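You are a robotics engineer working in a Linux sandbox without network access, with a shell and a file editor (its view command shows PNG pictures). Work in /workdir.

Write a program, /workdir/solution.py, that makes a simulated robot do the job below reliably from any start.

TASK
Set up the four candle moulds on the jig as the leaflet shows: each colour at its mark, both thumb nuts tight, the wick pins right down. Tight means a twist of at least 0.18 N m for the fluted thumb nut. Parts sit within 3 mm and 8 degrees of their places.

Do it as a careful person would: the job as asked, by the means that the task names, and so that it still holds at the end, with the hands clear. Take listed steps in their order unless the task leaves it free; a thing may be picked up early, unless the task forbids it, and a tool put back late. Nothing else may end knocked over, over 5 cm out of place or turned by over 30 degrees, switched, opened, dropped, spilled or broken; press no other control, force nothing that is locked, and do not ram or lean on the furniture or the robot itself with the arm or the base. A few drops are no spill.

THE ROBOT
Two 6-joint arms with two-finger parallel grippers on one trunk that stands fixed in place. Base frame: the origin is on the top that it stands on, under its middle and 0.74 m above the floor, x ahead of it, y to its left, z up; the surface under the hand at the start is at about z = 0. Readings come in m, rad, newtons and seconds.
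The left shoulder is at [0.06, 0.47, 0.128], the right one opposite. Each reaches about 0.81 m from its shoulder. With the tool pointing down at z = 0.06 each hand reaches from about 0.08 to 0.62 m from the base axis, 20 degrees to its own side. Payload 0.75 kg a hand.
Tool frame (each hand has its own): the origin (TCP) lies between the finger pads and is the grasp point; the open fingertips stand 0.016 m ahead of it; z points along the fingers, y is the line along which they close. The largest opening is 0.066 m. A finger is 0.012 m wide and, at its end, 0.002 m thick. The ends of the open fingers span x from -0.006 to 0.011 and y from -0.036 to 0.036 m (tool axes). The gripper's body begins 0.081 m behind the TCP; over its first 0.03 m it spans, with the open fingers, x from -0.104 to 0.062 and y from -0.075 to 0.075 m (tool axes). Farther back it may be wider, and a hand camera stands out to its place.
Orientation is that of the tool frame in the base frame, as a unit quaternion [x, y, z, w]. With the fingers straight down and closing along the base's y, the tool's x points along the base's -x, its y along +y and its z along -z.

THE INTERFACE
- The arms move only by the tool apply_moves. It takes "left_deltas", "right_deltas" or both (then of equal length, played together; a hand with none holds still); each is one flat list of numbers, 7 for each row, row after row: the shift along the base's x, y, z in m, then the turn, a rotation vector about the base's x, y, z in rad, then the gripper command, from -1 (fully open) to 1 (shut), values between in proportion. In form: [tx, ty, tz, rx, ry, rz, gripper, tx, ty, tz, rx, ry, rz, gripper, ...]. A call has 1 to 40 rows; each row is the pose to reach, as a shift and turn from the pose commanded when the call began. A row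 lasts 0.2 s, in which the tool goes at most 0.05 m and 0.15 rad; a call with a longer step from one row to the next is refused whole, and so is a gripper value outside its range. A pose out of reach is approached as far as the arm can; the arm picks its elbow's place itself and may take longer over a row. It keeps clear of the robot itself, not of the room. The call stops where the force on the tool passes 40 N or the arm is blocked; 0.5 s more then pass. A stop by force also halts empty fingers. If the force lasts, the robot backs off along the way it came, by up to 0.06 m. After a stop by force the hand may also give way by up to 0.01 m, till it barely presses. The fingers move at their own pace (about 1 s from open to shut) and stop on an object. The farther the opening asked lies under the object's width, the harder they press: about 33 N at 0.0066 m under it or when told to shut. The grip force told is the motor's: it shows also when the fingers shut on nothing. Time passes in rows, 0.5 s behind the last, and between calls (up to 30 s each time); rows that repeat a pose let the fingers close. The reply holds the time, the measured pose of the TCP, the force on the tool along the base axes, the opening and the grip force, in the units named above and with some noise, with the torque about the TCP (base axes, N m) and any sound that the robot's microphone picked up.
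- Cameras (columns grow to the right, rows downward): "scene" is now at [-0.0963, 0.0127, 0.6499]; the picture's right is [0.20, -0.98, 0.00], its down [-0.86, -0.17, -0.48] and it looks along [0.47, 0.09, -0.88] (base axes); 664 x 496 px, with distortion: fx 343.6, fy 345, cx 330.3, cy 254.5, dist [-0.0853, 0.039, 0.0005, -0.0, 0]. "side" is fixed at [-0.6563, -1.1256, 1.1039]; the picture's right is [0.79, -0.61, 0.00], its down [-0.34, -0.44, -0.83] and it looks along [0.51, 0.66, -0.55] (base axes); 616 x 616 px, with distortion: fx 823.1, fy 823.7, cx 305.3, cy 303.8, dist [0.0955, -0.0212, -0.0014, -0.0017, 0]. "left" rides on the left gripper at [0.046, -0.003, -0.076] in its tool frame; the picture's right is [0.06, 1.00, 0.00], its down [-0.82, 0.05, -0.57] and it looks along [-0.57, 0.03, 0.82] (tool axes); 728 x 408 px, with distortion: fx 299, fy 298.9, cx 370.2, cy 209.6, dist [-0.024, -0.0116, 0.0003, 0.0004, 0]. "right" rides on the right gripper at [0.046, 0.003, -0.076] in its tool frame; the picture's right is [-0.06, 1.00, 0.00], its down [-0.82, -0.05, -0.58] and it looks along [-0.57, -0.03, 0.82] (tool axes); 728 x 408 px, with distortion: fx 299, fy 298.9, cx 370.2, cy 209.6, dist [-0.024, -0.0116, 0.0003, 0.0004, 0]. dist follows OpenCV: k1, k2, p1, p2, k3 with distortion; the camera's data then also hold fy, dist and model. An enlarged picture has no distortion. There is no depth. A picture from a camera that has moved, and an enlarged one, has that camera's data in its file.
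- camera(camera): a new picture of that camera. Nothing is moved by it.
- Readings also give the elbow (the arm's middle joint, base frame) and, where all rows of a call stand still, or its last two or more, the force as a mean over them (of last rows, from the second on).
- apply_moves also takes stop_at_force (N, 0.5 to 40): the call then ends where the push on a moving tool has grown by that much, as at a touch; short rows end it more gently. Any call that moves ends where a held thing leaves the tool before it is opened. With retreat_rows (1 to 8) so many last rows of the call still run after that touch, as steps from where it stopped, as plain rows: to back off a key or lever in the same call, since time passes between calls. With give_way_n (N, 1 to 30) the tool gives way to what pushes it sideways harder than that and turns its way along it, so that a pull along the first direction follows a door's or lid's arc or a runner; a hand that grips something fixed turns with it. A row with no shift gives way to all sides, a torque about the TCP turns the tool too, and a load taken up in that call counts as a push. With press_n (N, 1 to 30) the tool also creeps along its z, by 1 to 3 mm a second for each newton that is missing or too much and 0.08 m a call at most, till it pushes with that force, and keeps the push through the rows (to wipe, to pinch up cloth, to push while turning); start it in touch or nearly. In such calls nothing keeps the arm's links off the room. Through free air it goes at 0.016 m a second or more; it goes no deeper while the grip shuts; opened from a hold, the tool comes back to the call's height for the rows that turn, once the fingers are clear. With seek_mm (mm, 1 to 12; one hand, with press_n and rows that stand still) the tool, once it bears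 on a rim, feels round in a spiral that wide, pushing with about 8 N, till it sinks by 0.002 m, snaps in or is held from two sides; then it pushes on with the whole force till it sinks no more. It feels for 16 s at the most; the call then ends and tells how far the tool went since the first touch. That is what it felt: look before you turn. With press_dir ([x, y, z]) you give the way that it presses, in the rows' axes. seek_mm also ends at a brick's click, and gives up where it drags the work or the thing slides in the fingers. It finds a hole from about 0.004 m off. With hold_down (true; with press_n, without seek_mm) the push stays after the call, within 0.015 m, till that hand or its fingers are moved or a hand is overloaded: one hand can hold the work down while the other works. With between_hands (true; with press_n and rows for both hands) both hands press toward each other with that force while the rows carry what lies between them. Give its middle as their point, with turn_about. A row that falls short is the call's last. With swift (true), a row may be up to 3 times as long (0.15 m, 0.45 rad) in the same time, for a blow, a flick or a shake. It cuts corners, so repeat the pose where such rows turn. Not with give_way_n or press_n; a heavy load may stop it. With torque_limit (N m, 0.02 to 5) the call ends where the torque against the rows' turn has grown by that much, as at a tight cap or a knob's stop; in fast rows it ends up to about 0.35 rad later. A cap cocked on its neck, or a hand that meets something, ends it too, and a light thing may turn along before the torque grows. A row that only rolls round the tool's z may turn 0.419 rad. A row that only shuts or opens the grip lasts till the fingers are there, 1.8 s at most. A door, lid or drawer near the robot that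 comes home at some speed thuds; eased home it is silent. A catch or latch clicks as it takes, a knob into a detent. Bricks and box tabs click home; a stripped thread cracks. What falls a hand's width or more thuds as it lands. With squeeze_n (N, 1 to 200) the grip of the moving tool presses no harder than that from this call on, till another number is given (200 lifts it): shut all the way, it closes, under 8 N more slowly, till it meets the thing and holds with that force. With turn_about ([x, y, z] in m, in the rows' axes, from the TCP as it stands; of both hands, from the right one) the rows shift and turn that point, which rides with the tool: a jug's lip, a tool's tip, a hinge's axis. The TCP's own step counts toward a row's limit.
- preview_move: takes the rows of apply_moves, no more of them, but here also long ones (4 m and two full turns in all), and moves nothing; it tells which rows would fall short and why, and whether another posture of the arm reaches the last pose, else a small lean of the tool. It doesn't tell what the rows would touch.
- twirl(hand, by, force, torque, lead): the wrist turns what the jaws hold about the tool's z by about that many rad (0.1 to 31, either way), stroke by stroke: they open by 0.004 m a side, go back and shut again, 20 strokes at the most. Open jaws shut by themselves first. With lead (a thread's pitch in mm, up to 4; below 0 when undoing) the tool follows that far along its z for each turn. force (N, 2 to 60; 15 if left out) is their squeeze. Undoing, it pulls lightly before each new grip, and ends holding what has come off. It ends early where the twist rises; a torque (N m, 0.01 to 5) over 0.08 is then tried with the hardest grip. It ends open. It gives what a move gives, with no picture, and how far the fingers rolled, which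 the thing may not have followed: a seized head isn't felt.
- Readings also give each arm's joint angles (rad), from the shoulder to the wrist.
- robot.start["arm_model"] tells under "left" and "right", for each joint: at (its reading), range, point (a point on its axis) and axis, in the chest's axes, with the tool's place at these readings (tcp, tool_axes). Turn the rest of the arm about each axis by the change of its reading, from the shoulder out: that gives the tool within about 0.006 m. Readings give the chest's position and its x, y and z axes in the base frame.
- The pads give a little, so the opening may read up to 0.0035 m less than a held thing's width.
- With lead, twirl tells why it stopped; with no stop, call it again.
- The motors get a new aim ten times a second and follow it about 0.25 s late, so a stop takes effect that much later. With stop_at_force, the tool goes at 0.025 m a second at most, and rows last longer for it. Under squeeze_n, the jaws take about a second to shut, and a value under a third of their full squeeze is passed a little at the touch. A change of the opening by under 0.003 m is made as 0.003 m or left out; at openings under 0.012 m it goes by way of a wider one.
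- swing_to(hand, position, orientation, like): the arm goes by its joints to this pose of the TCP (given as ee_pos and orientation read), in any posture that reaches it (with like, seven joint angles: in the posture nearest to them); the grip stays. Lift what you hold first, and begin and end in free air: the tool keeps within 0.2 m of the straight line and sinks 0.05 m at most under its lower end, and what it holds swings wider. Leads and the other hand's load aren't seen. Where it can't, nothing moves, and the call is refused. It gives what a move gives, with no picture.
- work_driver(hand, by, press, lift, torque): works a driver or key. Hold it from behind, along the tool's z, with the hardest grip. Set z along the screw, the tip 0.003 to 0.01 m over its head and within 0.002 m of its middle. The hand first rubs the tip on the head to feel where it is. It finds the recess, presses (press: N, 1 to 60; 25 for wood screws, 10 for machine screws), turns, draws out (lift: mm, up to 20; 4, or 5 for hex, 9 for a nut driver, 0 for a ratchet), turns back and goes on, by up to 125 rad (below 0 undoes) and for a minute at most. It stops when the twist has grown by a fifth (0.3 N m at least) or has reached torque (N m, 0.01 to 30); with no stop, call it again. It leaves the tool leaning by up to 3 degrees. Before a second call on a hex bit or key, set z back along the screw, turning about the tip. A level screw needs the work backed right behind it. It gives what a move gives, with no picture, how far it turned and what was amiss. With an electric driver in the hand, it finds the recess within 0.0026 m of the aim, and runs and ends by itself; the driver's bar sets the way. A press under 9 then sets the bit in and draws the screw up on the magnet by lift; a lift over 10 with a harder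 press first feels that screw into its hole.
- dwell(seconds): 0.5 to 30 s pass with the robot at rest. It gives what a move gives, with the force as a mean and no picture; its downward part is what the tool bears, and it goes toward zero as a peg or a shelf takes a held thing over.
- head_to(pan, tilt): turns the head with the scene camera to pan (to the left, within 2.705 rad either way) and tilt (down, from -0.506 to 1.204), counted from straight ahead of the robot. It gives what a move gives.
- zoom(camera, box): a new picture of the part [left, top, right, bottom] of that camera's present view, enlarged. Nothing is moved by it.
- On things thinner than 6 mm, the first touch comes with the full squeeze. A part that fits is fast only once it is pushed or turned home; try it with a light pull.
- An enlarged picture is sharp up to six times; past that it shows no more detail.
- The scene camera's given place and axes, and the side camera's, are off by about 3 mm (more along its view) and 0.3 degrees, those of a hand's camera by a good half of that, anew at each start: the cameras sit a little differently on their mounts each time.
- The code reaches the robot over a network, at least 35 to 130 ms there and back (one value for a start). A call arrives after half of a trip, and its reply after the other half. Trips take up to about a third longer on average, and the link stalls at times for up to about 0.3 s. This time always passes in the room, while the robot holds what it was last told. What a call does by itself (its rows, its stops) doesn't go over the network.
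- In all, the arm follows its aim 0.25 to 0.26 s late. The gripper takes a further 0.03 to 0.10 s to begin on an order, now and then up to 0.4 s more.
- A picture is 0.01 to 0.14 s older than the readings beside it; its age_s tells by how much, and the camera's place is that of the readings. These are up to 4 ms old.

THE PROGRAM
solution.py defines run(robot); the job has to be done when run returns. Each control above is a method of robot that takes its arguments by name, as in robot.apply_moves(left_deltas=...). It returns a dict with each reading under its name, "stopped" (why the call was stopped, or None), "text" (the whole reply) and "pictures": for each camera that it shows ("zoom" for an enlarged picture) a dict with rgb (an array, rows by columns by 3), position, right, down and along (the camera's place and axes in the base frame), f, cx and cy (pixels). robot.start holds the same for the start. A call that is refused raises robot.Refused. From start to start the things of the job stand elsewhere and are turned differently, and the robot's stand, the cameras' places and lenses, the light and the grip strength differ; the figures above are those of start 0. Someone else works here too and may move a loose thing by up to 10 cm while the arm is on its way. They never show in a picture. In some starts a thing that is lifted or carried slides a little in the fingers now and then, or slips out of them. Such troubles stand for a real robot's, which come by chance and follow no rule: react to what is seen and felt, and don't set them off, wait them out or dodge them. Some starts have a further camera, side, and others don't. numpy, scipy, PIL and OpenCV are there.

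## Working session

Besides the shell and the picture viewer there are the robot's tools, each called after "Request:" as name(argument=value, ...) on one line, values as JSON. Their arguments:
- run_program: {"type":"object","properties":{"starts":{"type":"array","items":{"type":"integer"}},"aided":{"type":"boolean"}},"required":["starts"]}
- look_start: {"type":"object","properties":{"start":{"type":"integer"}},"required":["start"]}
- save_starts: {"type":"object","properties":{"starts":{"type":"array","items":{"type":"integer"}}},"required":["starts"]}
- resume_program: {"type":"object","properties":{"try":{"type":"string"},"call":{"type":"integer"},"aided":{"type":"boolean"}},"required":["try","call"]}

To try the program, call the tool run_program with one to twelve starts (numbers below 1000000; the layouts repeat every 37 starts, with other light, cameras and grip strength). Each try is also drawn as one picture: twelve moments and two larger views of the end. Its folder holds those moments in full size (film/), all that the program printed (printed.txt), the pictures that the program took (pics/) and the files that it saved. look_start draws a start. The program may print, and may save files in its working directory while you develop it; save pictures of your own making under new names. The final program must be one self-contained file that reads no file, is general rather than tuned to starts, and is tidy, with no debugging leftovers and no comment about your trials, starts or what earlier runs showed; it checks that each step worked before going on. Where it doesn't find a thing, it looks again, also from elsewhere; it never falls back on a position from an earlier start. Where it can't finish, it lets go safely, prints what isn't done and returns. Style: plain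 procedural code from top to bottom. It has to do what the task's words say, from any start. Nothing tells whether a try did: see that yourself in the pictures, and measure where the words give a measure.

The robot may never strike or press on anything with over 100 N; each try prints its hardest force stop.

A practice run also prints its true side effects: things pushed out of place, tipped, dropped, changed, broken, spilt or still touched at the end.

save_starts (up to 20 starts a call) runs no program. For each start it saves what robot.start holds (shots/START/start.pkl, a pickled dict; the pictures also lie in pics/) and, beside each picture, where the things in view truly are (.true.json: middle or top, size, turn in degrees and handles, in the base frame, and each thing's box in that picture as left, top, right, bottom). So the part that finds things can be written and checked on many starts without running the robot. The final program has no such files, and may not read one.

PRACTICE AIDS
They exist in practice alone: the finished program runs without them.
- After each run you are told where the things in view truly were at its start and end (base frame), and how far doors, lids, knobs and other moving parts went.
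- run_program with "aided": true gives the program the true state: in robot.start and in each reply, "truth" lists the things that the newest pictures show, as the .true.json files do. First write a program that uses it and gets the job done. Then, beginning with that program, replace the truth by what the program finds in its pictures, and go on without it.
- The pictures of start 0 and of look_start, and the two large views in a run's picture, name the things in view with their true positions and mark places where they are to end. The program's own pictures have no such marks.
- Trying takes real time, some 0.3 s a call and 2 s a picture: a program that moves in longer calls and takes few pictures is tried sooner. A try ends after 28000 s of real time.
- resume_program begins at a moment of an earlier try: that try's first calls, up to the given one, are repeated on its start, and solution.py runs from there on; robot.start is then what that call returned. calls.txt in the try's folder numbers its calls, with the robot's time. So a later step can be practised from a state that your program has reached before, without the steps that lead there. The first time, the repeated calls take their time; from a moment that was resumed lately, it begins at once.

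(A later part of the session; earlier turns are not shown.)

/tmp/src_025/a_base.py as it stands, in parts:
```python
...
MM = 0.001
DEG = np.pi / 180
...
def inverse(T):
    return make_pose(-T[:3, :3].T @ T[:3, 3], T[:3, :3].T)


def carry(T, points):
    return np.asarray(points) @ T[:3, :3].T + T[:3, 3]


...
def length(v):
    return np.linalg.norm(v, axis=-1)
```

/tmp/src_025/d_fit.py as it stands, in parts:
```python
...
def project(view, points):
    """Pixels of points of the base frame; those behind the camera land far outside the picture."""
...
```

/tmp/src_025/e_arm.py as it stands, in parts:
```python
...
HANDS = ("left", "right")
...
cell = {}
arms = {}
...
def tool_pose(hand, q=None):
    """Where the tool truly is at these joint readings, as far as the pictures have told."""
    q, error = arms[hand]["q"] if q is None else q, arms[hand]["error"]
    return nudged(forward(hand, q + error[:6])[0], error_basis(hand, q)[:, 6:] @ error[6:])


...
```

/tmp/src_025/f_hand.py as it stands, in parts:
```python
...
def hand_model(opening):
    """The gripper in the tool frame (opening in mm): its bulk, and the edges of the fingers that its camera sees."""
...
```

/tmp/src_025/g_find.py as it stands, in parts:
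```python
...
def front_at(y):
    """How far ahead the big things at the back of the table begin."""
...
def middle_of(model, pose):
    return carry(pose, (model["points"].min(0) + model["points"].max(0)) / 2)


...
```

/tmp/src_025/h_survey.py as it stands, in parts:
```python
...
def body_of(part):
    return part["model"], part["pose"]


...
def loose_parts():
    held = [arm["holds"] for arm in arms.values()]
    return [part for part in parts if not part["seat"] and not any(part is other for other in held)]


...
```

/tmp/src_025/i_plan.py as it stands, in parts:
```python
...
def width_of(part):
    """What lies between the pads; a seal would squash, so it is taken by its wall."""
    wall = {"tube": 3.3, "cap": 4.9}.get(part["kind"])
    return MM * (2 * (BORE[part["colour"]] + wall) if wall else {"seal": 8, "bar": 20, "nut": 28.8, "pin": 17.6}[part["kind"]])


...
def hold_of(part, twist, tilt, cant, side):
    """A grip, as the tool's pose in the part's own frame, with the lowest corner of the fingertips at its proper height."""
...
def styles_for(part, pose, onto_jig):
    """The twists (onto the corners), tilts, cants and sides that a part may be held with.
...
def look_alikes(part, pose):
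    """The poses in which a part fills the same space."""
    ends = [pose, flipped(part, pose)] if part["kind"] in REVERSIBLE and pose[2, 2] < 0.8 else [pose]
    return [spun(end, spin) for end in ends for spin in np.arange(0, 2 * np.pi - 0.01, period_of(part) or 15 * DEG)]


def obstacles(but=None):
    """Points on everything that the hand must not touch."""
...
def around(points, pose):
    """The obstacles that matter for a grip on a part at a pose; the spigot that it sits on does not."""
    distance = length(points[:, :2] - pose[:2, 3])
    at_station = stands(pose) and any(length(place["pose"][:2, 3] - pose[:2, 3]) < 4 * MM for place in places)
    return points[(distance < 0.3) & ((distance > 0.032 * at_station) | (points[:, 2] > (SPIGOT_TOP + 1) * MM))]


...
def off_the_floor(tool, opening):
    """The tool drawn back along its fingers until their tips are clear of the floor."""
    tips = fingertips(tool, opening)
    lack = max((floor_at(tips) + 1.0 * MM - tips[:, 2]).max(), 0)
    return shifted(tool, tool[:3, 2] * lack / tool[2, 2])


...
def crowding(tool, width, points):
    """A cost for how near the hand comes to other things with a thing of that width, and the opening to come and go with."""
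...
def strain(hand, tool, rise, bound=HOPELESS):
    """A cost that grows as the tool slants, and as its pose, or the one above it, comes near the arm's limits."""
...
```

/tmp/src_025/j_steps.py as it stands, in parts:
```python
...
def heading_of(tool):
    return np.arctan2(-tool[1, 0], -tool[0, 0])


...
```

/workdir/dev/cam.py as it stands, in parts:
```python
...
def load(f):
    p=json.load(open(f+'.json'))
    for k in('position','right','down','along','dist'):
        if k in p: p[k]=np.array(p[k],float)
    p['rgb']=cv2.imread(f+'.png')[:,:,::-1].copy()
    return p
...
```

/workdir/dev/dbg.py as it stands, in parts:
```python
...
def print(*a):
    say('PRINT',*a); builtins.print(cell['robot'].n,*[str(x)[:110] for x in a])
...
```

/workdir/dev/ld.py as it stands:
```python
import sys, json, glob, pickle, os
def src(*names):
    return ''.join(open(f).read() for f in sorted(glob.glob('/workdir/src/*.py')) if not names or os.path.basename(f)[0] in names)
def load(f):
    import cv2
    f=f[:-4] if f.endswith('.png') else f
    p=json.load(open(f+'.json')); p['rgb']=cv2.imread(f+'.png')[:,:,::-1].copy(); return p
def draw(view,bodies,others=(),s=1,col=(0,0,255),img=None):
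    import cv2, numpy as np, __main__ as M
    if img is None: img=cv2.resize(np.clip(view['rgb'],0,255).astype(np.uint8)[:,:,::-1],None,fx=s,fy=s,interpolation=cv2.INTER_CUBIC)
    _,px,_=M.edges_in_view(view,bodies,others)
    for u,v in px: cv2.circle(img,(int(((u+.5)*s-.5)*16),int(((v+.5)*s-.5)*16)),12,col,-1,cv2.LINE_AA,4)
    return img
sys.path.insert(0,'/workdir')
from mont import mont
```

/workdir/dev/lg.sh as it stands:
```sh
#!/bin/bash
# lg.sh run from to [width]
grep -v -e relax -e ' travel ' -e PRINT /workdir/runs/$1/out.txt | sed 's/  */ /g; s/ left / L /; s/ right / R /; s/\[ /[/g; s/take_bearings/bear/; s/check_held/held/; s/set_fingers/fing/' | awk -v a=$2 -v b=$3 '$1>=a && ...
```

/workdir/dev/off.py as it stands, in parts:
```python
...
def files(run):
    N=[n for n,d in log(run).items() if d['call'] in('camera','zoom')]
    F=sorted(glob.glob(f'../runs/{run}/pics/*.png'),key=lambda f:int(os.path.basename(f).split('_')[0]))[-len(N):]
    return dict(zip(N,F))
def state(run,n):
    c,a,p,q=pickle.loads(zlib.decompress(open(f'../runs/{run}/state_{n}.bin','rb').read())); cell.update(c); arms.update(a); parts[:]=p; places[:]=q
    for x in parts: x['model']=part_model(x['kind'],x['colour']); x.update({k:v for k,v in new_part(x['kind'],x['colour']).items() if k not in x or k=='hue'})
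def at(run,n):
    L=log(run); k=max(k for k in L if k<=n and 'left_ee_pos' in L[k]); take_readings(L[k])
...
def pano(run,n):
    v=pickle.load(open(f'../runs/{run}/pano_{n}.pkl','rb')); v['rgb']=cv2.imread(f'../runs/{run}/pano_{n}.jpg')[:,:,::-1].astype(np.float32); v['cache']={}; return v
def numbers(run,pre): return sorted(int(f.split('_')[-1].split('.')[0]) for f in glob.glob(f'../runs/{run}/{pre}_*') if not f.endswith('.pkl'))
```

```bash
cd /workdir; cat src/g_find.py; cat dev/res.py dev/mkstate.py dev/inj.py dev/sub.py
```

```text
# ---------------------------------------------------------------- finding things in a picture

JIG = jig_model()
HUE = {"bar": "iron", "nut": "brass", "pin": "black"}
SPAN = {"seal": 54 * MM, "tube": 48 * MM, "cap": 48 * MM, "bar": 26 * MM, "nut": 30 * MM, "pin": 18 * MM, "jig": 90 * MM}


def ramp(x, zero, one):
    return np.clip((x - zero) / (one - zero), 0, 1)


def wood_of(view):
    """The table's colour in a picture (logarithms), which all other colours are measured from."""
    c = np.log(view["rgb"][::4, ::4].reshape(-1, 3) + 12)
    red, blue = c[:, 0] - c[:, 1], c[:, 2] - c[:, 1]
    wooden = (red > 0) & (red < 0.3) & (blue < -0.13) & (blue > -0.6) & (c[:, 1] > 4.6)
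    return np.median(c[wooden], 0) if wooden.sum() > 100 else np.log([222, 200, 156])


def likeness(view, hue):
    """For each pixel, how well it has one of the kit's colours (0 to 1)."""
    if "tint" not in view["cache"]:
        c = np.log(cv2.GaussianBlur(view["rgb"], (0, 0), 0.8) + 12) - np.float32(view.setdefault("wood", wood_of(view)))
        view["cache"]["tint"] = c[..., 0] - c[..., 1], c[..., 2] - c[..., 1], c.mean(2)
    red, blue, light = view["cache"]["tint"]
    if hue == "pink":
        return ramp(blue, 0.05, 0.15) * ramp(red, -0.01, 0.05) * ramp(blue - 1.2 * red, 0.3, 0.18) * ramp(light, -1.5, -1.1)
    if hue == "purple":
        return ramp(blue - 1.2 * red, 0.1, 0.22) * ramp(red, -0.01, 0.05) * ramp(light, -1.5, -1.1)
    if hue == "teal":
        return ramp(red, -0.11, -0.18) * ramp(blue, -0.08, 0.02)
    if hue == "deep teal":
        return ramp(red, -0.25, -0.45) * ramp(blue, -0.15, 0.0)
    if hue == "yellow":
        return ramp(-blue - 2 * red, 0.03, 0.15) * ramp(blue, -0.03, -0.1)
    if hue == "brass":
        return ramp(blue, -0.3, -0.5) * ramp(red, 0.1, 0.2)
    if hue == "steel":
        return ramp(blue, 0.04, 0.14) * ramp(np.abs(red + 0.42 * blue), 0.14, 0.08) * ramp(light, -1.4, -1.1)
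    if hue == "iron":
        return likeness(view, "steel") * ramp(light, -0.1, -0.3)
    if hue == "black":
        return ramp(light, -0.6, -0.9) * ramp(blue, -0.25, -0.1) * ramp(np.abs(red), 0.3, 0.2)
    return ramp(np.abs(red - 0.02), 0.16, 0.1) * ramp(blue, 0.15, 0.1) * ramp(blue, -0.4, -0.3)


def colour_map(view, hue):
    """Where a picture has a colour, leaving out the dark things that reach in from its border: those are the robot."""
    if "robot" not in view["cache"]:
        dark = (likeness(view, "black") + likeness(view, "iron") > 0.3).astype(np.uint8)
        labels = cv2.connectedComponents(cv2.morphologyEx(dark, cv2.MORPH_CLOSE, np.ones((3, 3))))[1]
        view["cache"]["robot"] = np.isin(labels, np.r_[labels[0], labels[-1], labels[:, 0], labels[:, -1]]) & (labels > 0)
    return likeness(view, hue) * ~(view["cache"]["robot"] & (hue in ("black", "iron")))


def level_map(view, image, centre, radius, z, cell_size):
    """An image laid on the level z around a centre, and the place of each of its cells."""
    steps = np.arange(-radius, radius + cell_size / 2, cell_size)
    grid = np.stack(np.meshgrid(centre[0] + steps, centre[1] + steps, [z], indexing="ij"), -1)[:, :, 0]
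    pixels = project(view, grid)
    return sample(image, pixels) * in_frame(view, pixels, 0), grid


def front_at(y):
    """How far ahead the big things at the back of the table begin."""
    feet = cell.get("big things", np.zeros((0, 3)))
    feet = feet[feet[:, 2] == 0]
    front = np.full(400, np.inf)
    np.minimum.at(front, np.rint(feet[:, 1] / 0.01).astype(int) + 200, feet[:, 0])
    return front[np.rint(np.clip(y, -1.9, 1.9) / 0.01).astype(int) + 200]


def likely_places(view, image, span, centre, radius, z, count, others=()):
    """The middles of the best patches of a size in an image of likeness, leaving out those that other bodies or the big things make."""
    flat, grid = level_map(view, image, centre, radius + span, z, 3 * MM)
    eye = view["pose"][:3, 3]
    behind = eye + (grid[flat > 0.1] - eye) * (eye[2] + 2 * MM) / (eye[2] - z)
    rays = np.linspace(grid[flat > 0.1], eye, 12)
    flat[flat > 0.1] *= unhidden(eye, behind, others) & (rays[..., 0] < front_at(rays[..., 1]) - 5 * MM).all(0)
    size = span / (3 * MM)
    contrast = cv2.GaussianBlur(flat, (0, 0), 0.4 * size) - 0.8 * cv2.GaussianBlur(flat, (0, 0), 0.9 * size)
    peaks = (contrast >= cv2.dilate(contrast, np.ones((int(size / 2) | 1,) * 2))) & (contrast > 0.03)
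    peaks &= length(grid[..., :2] - centre[:2]) < radius
    return grid[peaks][np.argsort(-contrast[peaks])[:count]]


def close_up(camera, view, point, radius):
    """An enlarged picture of what lies around a point in a camera's present view."""
    size = np.array(view["rgb"].shape[1::-1])
    half = size * np.clip(radius * view["f"][0] / carry(inverse(view["pose"]), point)[2] / size[1], 1 / 12, 0.49)
    middle = np.clip(project(view, point), half, size - half)
    picture = cell["robot"].zoom(camera=camera, box=np.r_[middle - half, middle + half].astype(int).tolist())["pictures"]["zoom"]
    return dict(make_view(picture, view["pose"]), wood=view.setdefault("wood", wood_of(view)))


def patch_of(view, point, radius, grain=MM):
    """The part of a picture around a point, resampled so that a pixel there is about one grain."""
    scale = carry(inverse(view["pose"]), point)[2] / view["f"][0] / grain
    half = int(radius / grain)
    offset = half - scale * project(view, point)
    source = view["rgb"] if scale > 0.6 else cv2.blur(view["rgb"], (int(1 / scale + 0.5),) * 2)
    rgb = cv2.warpAffine(source, np.c_[np.eye(2) * scale, offset], (2 * half + 1,) * 2, borderMode=cv2.BORDER_REPLICATE)
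    return dict(view, rgb=rgb, f=view["f"] * scale, centre=view["centre"] * scale + offset, cache={},
                wood=view.setdefault("wood", wood_of(view)))


def covered(view, bodies, stride=2):
    """Which pixels of a picture the bodies cover."""
    height, width = view["rgb"].shape[:2]
    pixels = np.stack(np.meshgrid(np.arange(0, width, stride), np.arange(0, height, stride)), -1)
    hidden = ~unhidden(view["pose"][:3, 3], onto_level(view, pixels, -2 * MM), bodies).reshape(pixels.shape[:2])
    return cv2.warpAffine(hidden.astype(np.float32), np.eye(2, 3) * stride, (width, height), borderMode=cv2.BORDER_REPLICATE)


def colour_stencil(view, model, pose, free=1.0):
    """Weights that are positive on a body's image and negative on a seam around it; of a pin, only the head is black."""
    inside = covered(view, [(dict(model, solids=model["solids"][:1]) if model["black"] else model, pose)])
    seam = (cv2.dilate(inside, np.ones((11, 11))) - cv2.dilate(inside, np.ones((3, 3)))) * free
    return inside * free / max((inside * free).sum(), 0.4 * inside.sum(), 1) - 0.6 * seam / max(seam.sum(), 1)


def slid_onto(patch, hue, model, pose, z, reach):
    """The body shifted over the level z to where its colour and its edges match best, and how well they do."""
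    _, pixels, normals = edges_in_view(patch, [(model, pose)])
    stencil = np.zeros(patch["rgb"].shape, np.float32)
    stencil[..., 0] = colour_stencil(patch, model, pose)
    np.add.at(stencil[..., 1:], tuple(np.rint(pixels[:, ::-1]).astype(int).T), 1.5 * doubled(normals) / max(len(pixels), 20))
    image = np.dstack([likeness(patch, hue), edge_energy(patch, 1.3)]).astype(np.float32)
    score = cv2.matchTemplate(image, stencil[reach:-reach, reach:-reach], cv2.TM_CCORR)
    shift = np.array(np.unravel_index(score.argmax(), score.shape))[::-1] - reach
    middle = np.array(patch["rgb"].shape[:2]) // 2
    a, b = onto_level(patch, [middle, middle + shift], z)
    return score.max(), shifted(pose, b - a)


def middle_of(model, pose):
    return carry(pose, (model["points"].min(0) + model["points"].max(0)) / 2)


def radius_of(model):
    return length(np.ptp(model["points"], axis=0)) / 2


def colour_match(view, hue, model, pose, others):
    """How well a body's image has its colour and its surroundings have not, where other bodies do not hide them."""
    middle, radius = middle_of(model, pose), radius_of(model)
    patch, eye = patch_of(view, middle, radius + 10 * MM, max(MM, radius / 60)), view["pose"][:3, 3]
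    nearer = [(m, p) for m, p in others if length(p[:3, 3] - eye) < length(pose[:3, 3] - eye) and m is not JIG]
    return float((likeness(patch, hue) * colour_stencil(patch, model, pose, 1 - covered(patch, nearer, 3))).sum())


def spot(view, kind, hue, model, stances, centre, radius, others=(), loose=(1.5 * MM, 0.5 * DEG), count=6):
    """The places within a radius where a thing may be, in one of the stances, as (score, pose), best first.

    loose tells how far its height and its lean may differ from the stance's.
    """
    z = np.mean([middle_of(model, stance)[2] for stance in stances])
    grain = max(MM, radius_of(model) / 70)
    guesses, found = [], []
    for place in [np.r_[centre[:2], z], *likely_places(view, colour_map(view, hue), SPAN[kind], centre, radius, z, count, others)]:
        reach = int((8 * MM + 0.35 * radius_of(model)) / grain)
        patch = patch_of(view, place, radius_of(model) + (reach + 5) * grain, grain)
        starts = [shifted(stance, (place - middle_of(model, stance)) * [1, 1, 0]) for stance in stances]
        guesses.append(max((slid_onto(patch, hue, model, pose, z, reach) for pose in starts), key=lambda guess: guess[0]))
    for rough, pose in sorted(guesses, key=lambda guess: -guess[0]):
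        middle = middle_of(model, pose)
        if rough > 0.35 and len(found) < 5 and all(length(middle_of(model, other) - middle) > 4 * MM for _, other in found):
            coarse = 2.5 * grain * view["f"][0] / length(middle - view["pose"][:3, 3])
            motion, share, _ = fit_edges([view], [(model, pose)], [4 * MM, 4 * MM, loose[0], loose[1], loose[1], 8 * DEG], others,
                                         middle, (max(4, 1.5 * coarse), max(3, coarse), 3, 2, 2))
            found.append((share * max(colour_match(view, hue, model, motion @ pose, others), 0) ** 0.5, motion @ pose))
    return sorted(found, key=lambda fit: -fit[0])


def period_of(part):
    """The least turn about its axis that leaves a part the same; nothing for a round one."""
    sides = {"bar": 2, "nut": 12, "pin": 0}.get(part["kind"], SIDES.get(part["colour"]))
    return 2 * np.pi / sides if sides else 0.0


def like(part, pose, model_pose):
    """Of the poses in which a part looks the same as in this one, that which is nearest to the model pose."""
    turn, period = yaw_of(inverse(pose) @ model_pose), period_of(part)
    return spun(pose, turn - wrap(turn, period) if period else turn)


def flipped(part, pose):
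    """The part upside down in the same space."""
    return pose @ make_pose([0, 0, HEIGHT[part["kind"]] * MM], np.diag([1.0, -1, -1]))


def lowest_of(part, pose):
    return carry(pose, part["model"]["points"])[:, 2].min() - 0.4 * MM


def resting(part, pose, point):
    """The pose shifted so that the part rests on a level with its middle over a point of that level."""
    return shifted(pose, point - np.r_[middle_of(part["model"], pose)[:2], lowest_of(part, pose)])


def turned_stances(stance, period, step):
    return [make_pose([0, 0, 0], rot_z(yaw)) @ stance for yaw in np.linspace(0, period, max(1, round(period / step)), False)]


def upright_stances(part):
    """A part standing on the table."""
    return turned_stances(np.eye(4), period_of(part), (9 if part["kind"] == "bar" else 15) * DEG)


def lying_stances(part):
    """A tube on its side."""
    return turned_stances(make_pose([0, 0, (BORE[part["colour"]] + 3.3) * MM], rot_y(90 * DEG)), np.pi, 12 * DEG)


def new_part(kind, colour=None):
    return {"kind": kind, "colour": colour, "name": f"{colour} {kind}" if colour else kind, "model": part_model(kind, colour),
            "hue": "deep teal" if colour == "teal" and kind != "tube" else HUE.get(kind, colour),
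            "pose": None, "last seen": None, "seat": None, "stopovers": 0, "mishaps": 0, "hunts": 0}


def spot_part(view, part, stances, centre, radius, others=(), **options):
    return spot(view, part["kind"], part["hue"], part["model"], stances, centre, radius, others, **options)


def largest_patch(mask):
    labels = cv2.connectedComponents(mask.astype(np.uint8), connectivity=4)[1]
    return labels == np.bincount(labels[labels > 0], minlength=1).argmax()


def big_things(view, beyond):
    """Points on the leaflet, the box, the tins and the wall: the feet of all that is large and not table."""
    strange = (1 - likeness(view, "wood")) * (1 - likeness(view, "black"))
    flat, grid = level_map(view, strange, np.array([beyond + 0.1, 0.1]), 0.9, 0.0, 4 * MM)
    table = largest_patch(cv2.morphologyEx((flat < 0.5).astype(np.uint8), cv2.MORPH_OPEN, np.ones((3, 3))))
    mask = largest_patch(cv2.morphologyEx((~table).astype(np.uint8), cv2.MORPH_OPEN, np.ones((23, 37))) * (grid[..., 0] > beyond))
    feet = grid[(np.cumsum(mask, 0) == 1) & mask][::2]
    return np.vstack([feet + [0.15 * z, 0, z] for z in np.arange(0.0, 0.26, 0.015)])


watch('shove',lambda r,ctx,part:(part['name'],))
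def set_up_arms(start): take_readings(start)
_kind_due=kind_due
def kind_due():
    k=_kind_due()
    return None if k==UNTIL else k
def body(robot):
    robot.n=N0; load_state(STATE); robot.last=robot.start; LIMIT[0]=robot.start['t']+600
    _run(robot)
import sys,base64
run,n=sys.argv[1],int(sys.argv[2])
open('/workdir/dev/st.py','w').write('N0=%d\nSTATE=%r\n'%(n,base64.b64encode(open(f'/workdir/runs/{run}/state_{n}.bin','rb').read()).decode()))
watch('shove',lambda r,ctx,part:(part['name'],))
PLAN={}; SEEN={}
def drive(hand,path,*a,**k):
    if DROP[0] is not None and INTRAVEL[0] and arms[hand]['holds'] and len(path)>6:
        i=int(DROP[0]*(len(path)-3)); DROP[0]=None
        _drive(hand,path[:i+1]); arms[hand]['opening']=min(arms[hand]['width']+0.015,0.066); part=arms[hand]['holds']; arms[hand]['holds']=None
        _drive(hand,path[i:i+2]); part['last seen']=tool_pose(hand)[:3,3]; say('DROPPED',part['name'],part['last seen']*1000,cell['robot'].last.get('heard'))
        raise Trouble('injected drop of the '+part['name'])
    _drive(hand,path,*a,**k)
_carry_out2=carry_out
def carry_out(move):
    if not PLAN:
        rng=np.random.default_rng(int(abs(cell['jig'][1,3])*1e7))
        for kind in rng.choice(list(SEAT_Z),4,False,p=[0.08,0.14,0.2,0.18,0.2,0.2]): PLAN[str(kind)]=(int(rng.integers(2 if kind in('bar','nut') else 4)),rng.random()**1.5)
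        say('PLAN',PLAN)
    kind=move['part']['kind']; SEEN[kind]=SEEN.get(kind,-1)+1
    DROP[0]=PLAN[kind][1] if kind in PLAN and PLAN[kind][0]==SEEN[kind] else None
    try: _carry_out2(move)
    finally: DROP[0]=None
LIMIT[0]=2500
def sub(f,a,b,n=1):
    s=open('/workdir/src/'+f).read(); assert s.count(a)>=1,(f,a); open('/workdir/src/'+f,'w').write(s.replace(a,b) if n==0 else s.replace(a,b,n))
def cut(f,start,end,new):
    s=open('/workdir/src/'+f).read(); i=s.index(start); j=s.index(end,i+1) if end else len(s); open('/workdir/src/'+f,'w').write(s[:i]+new+s[j:])
```

```bash
cd /workdir/dev; cat > w5.py <<'E'
from off import *
import off
run='025_start117'; state(run,948); at(run,955)
T=tool_pose('right'); print(T[:3,3]*1000, T[:3,:3], arms['right']['q'])
nut=[p for p in loose_parts() if p['kind']=='nut'][0]
P=obstacles(but=nut); m=hand_model(40); local=carry(inverse(T),P)
for i,(pl,_) in enumerate(m['solids']):
    g=(local@pl[:,:3].T-pl[:,3]).max(1); j=g.argmin(); print(i,g[j]*1000,'local',local[j]*1000,'world',P[j]*1000)
print(cell['rack'][:3,3],front_at(np.array([-0.1,-0.07,-0.04])))
v=pano(run,948); u=project(v,np.array([0.49,-0.074,0.04])).astype(int); r=260
im=v['rgb'].clip(0,255).astype(np.uint8).copy()
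for p in project(v,cell['big things']): cv2.circle(im,(int(p[0]),int(p[1])),1,(255,0,0),-1)
im=im[max(u[1]-r,0):u[1]+r,u[0]-r:u[0]+r]; im=cv2.resize(im,(800,800))
h=load(files(run)[954])['rgb']; h=cv2.resize(np.uint8(h),(1427,800))
cv2.imwrite('/tmp/a.png',np.hstack([im,h])[:,:,::-1])
E
python3 w5.py
```

```text
[482.9  -71.01  31.94] [[ 0.98  0.08  0.15]
 [ 0.08 -1.    0.03]
 [ 0.15 -0.01 -0.99]] [ 0.76  0.81  0.96 -0.04  1.24 -2.43]
0 6.772724674391325 local [-31.56 -25.9  -84.09] world [436.8  -50.02 110.5 ]
1 10.642621709397433 local [-34.97  13.94 -85.18] world [436.64 -90.02 110.5 ]
2 4.562041970870314 local [-31.56 -25.9  -84.09] world [436.8  -50.02 110.5 ]
3 51.56204197087032 local [-31.56 -25.9  -84.09] world [436.8  -50.02 110.5 ]
4 5.701554469498555 local [-52.3   12.38 -87.87] world [419.04 -89.95 110.5 ]
5 17.641381209385727 local [-51.13  47.64 -90.4 ] world [ 422.79 -125.05  112.7 ]
[ 0.43 -0.11 -0.  ] [0.79 0.79 0.58]
```

View /tmp/a.png

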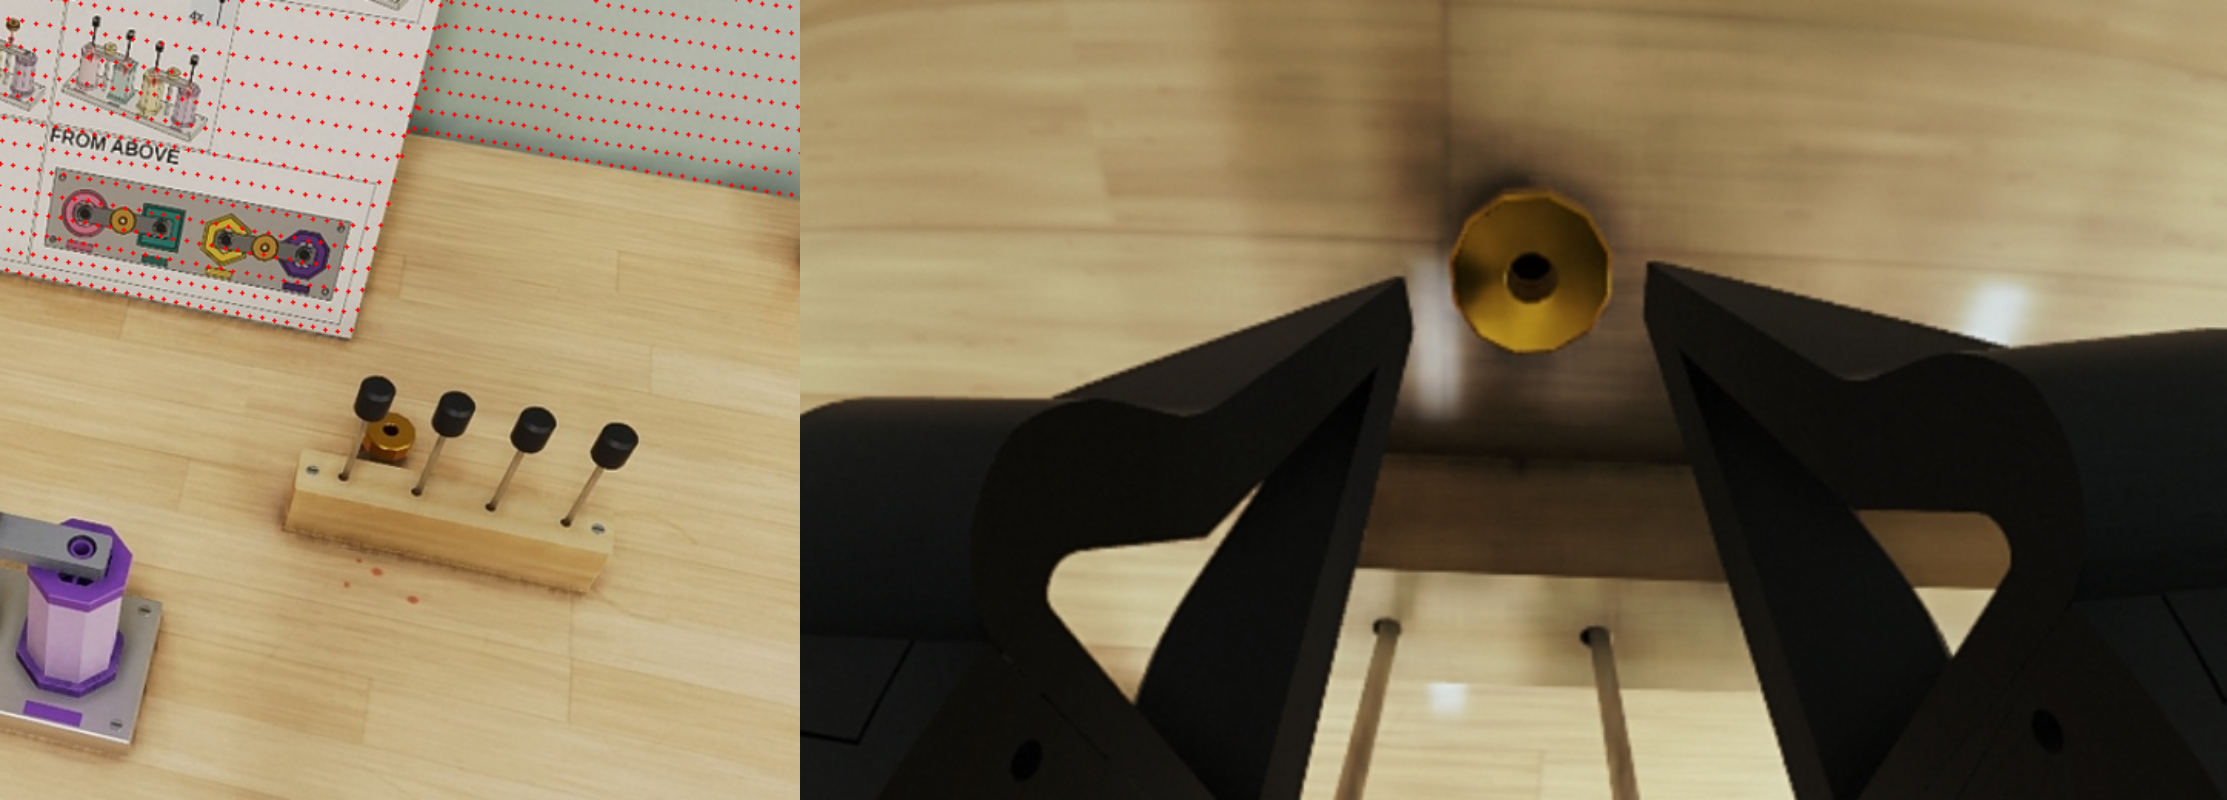

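```bash
cd /workdir/dev; bash lg.sh 025_start129 405 500 200 | grep -v bear; cat > w6.py <<'E'
from off import *
import off,time
run='025_start129'; print(numbers(run,'state'))
state(run,411); at(run,411)
part=[p for p in loose_parts() if p['name']=='teal tube'][0]
print(middle_of(*body_of(part))*1000, part['pose'][:3,2], front_at(np.array([-0.1,-0.06,-0.02,0.02])))
print([(p['name'],middle_of(*body_of(p))*1000) for p in loose_parts() if p['pose'] is not None and length(middle_of(*body_of(p))-middle_of(*body_of(part)))<0.15])
for drop in (0,1):
  if drop:
    for p in loose_parts():
        if p['kind']=='nut': p['pose']=None
  points=obstacles(but=part); t=time.time(); R=[]
  for style in styles_for(part,part['pose'],False):
    for hand in HANDS:
        hold=hold_of(part,*style)
        for other in look_alikes(part,part['pose']):
            s=strain(hand,other@hold,0.025)
            if s<45:
                tool=off_the_floor(other@hold,width_of(part)+7*MM); c=crowding(tool,width_of(part),around(points,part['pose']))
                R.append((s+c[0],s,hand,style[1]/DEG,heading_of(tool)/DEG,-np.arcsin(tool[2,0])/DEG,tool[:3,3]*1000))
  for r in sorted(R,key=lambda r:r[0])[:6]: print(*[np.round(x,1) if not isinstance(x,str) else x for x in r])
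  print(time.time()-t)
E
python3 w6.py
```

```text
405 601 glide L moved [-0.3 -0.31 -12.5] off [-1.0 0.0 -1.1 0.1 0.0 -0.3] F [-0.5, 1.2, 4.9] w 47.7
405 601 enter True
406 602 glide L moved [1.19 -0.6 -0.0] off [0.1 -0.5 5.7 -0.3 -0.4 -0.3 ] F [-1.8, 1.8, 11.5] w 47.7
407 602 held L 0.99/1 change [-1.2 -0.6 -1.0 0.3 -1.2 0.4] foot [-33.7 -0.7 49.2] axis [33.0 0.7 -46.7]
407 602 look_ahead yellow tube held off [-0.28 0.3 -0. 0.6 0.2 -0.4]
407 602 push_home True
409 604 fing L 60.70 w 60.6 N 0.1 moved [0.2 -0. 0.1 -0.1 -0.1 0.1]
411 605 measure L yellow tube 0.96/1 arm [0.0 -0. 0.0 -0. -0. 0. ] part [235.8 -38.1 24.0] 29.9 0.6
411 605 sits True
411 605 ===== nut -> table R 3.56 tilt -16.0 cant 0.0 head -174.9 40.8 at [453.3 -34.3 0. ] to [100. 0. 0.]
418 632 measure R nut 0.66/1 arm [0.6 -0.5 1.2 -0.0 0.0 0.0] part [452.6 -34.6 0.9] 94.6 0.0
419 633 glide R moved [7.45 3.8 -33.7] off [1.3 2.3 -3.4 0.4 -0.5 0.1] F [-12.5, -14.8, -0.2] w 40.5
420 633 measure R nut 0.77/1 arm [0.0 -0.2 0.7 0.0 -0.0 -0.0] part [452.5 -33.8 0.8] 96.0 0.0
421 634 glide R moved [6.28 1.2 -18.1] off [2.2 2.1 -1.2 0.6 -0.7 -0.0] F [-7.3, -7.3, 3.1] w 40.5
422 635 glide R moved [-2.98 -0.3 9.4] off [1.9 2.1 -1.3 0.4 -0.5 0.2] F [9.6, 11.7, -3.9] w 40.5
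423 636 glide R moved [2.02 0.2 -9.8] off [1.2 2.0 -1.5 0.4 -0.4 0.2 ] F [-7.8, -9.6, 2.5] w 40.5
424 637 glide R moved [-4.33 -0.9 7.5] off [-0.3 1.3 -3.5 -0.0 -0.1 0.1] F [12.9, 16.0, -2.4] w 40.5
425 638 glide R moved [4.32 0.5 -7.2] off [1.2 1.6 -1.2 0.1 -0.3 0.0] F [-11.9, -14.7, 0.3] w 40.5
426 638 glide R moved [-3.61 -1.0 9.7] off [0.3 0.8 -1.1 0.0 -0.3 0.1] F [12.8, 15.8, -2.4] w 40.5
427 640 glide R moved [3.62 1.2 -8.8 ] off [1.2 1.7 -0.3 0.5 -0.6 0.1] F [-9.0, -9.9, 1.6] w 40.5
429 641 fing R 0.00 w 28.2 N 29.8 moved [0.6 -0.0 0.1 0.0 -0.1 0.0]
431 642 held R 0.75/3 change [-0.8 -0.1 0.5 -1.4 -2.7 1.1] foot [-4.5 -0.1 19.9] axis [19.2 -1.0 -53.9]
433 645 DROPPED nut [451.95 -32.5 101.1] None
433 645 bring_over raised Trouble('injected drop of the nut')
433 645 TROUBLE Trouble('injected drop of the nut')
448 660 survey missing ['nut']
451 670 hover_over R [450.33 -34.7 52.5] tilt 24.0 head 30.0
452 670 measure R teal tube 0.88/1 arm [-0.3 0.2 -1.2 -0.0 0.0 -0.0] part [493.8 -64.8 19.9] 98.0 89.8
453 672 glide R moved [1.18 -0.0 -26.7] off [1.4 0.5 -0.4 -0.7 0.5 0.1] F [3.0, 2.8, 4.6] w 2.4
454 674 glide R moved [32.25 4.5 3.3 ] off [-0.2 2.1 2.8 -0.4 0.7 0.0] F [-14.2, -13.1, 0.7] w 2.4
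455 675 shove teal tube
455 675 TROUBLE Trouble('no hand gets at a tube')
469 685 survey missing ['teal tube', 'nut']
483 696 look_down_on [496.96 -27.6 5. ] ('right', array([343.4, -293.6, 230.2]))
489 707 look_down_on [496.96 -27.6 5. ] ('left', array([340.9, 243.4, 229.5]))
490 707 fit_anyhow teal tube 0.95 point [496.9 -27.6 5. ] [505.9 -26.6 19.7] lean 89.5 low -0.1
490 707 examine teal tube [496.96 -27.6 5. ] [505.9 -26.6 19.9] lean 89.5 low 0.0
490 707 hunt teal tube False [505.91 -26.6 19.9] lean 89.5 low 0.0
495 738 hover_over R [468.22 -28.9 52.6] tilt 24.0 head 30.0
496 738 measure R teal tube 1.00/1 arm [0.0 0.2 -0.9 -0. 0.0 -0. ] part [506.2 -62.7 20.1 ] 91.5 90.1
497 740 glide R moved [-1.35 0.8 -27.1] off [2.3 -0.4 0.4 -0.3 0.3 0.0] F [2.9, 2.6, 4.5] w 4.2
498 742 glide R moved [33.89 2.0 3.1 ] off [2.2 1.6 3.5 -0.2 0.5 0.2] F [-15.5, -15.7, -0.4] w 4.2
499 744 shove teal tube
499 744 TROUBLE Trouble('no hand gets at a tube')
[18, 57, 98, 116, 123, 136, 176, 194, 239, 265, 277, 290, 311, 323, 340, 358, 384, 411, 433, 448, 455, 469, 490, 499, 512, 533, 542, 555, 576, 585, 599, 620, 629, 642, 663, 672, 686, 707, 709]
[487.85 -29.44  19.93] [-0.1   1.    0.01] [0.51 0.51 0.51 0.51]
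[('teal tube', array([487.85, -29.44,  19.93])), ('bar', array([366.42,   3.9 ,   5.15])), ('nut', array([453.31, -34.38,   7.9 ]))]
54.0 6.0 right 80.0 -84.5 -10.4 [490.  -51.8  19.5]
55.2 3.2 right 64.0 -84.5 -26.4 [490.  -51.7  19.1]
55.3 4.4 left 56.0 95.5 -33.6 [485.7  -6.6  20.4]
55.8 4.0 right 56.0 -84.5 -34.4 [490.  -52.3  20.1]
56.0 4.5 left -56.0 -84.5 33.6 [485.9  -9.   22. ]
57.9 4.0 right -56.0 95.5 34.4 [489.8 -49.9  21.8]
0.33063268661499023
54.0 6.0 right 80.0 -84.5 -10.4 [490.  -51.8  19.5]
55.2 3.2 right 64.0 -84.5 -26.4 [490.  -51.7  19.1]
55.3 4.4 left 56.0 95.5 -33.6 [485.7  -6.6  20.4]
55.8 4.0 right 56.0 -84.5 -34.4 [490.  -52.3  20.1]
56.0 4.5 left -56.0 -84.5 33.6 [485.9  -9.   22. ]
57.9 4.0 right -56.0 95.5 34.4 [489.8 -49.9  21.8]
0.23579025268554688
```

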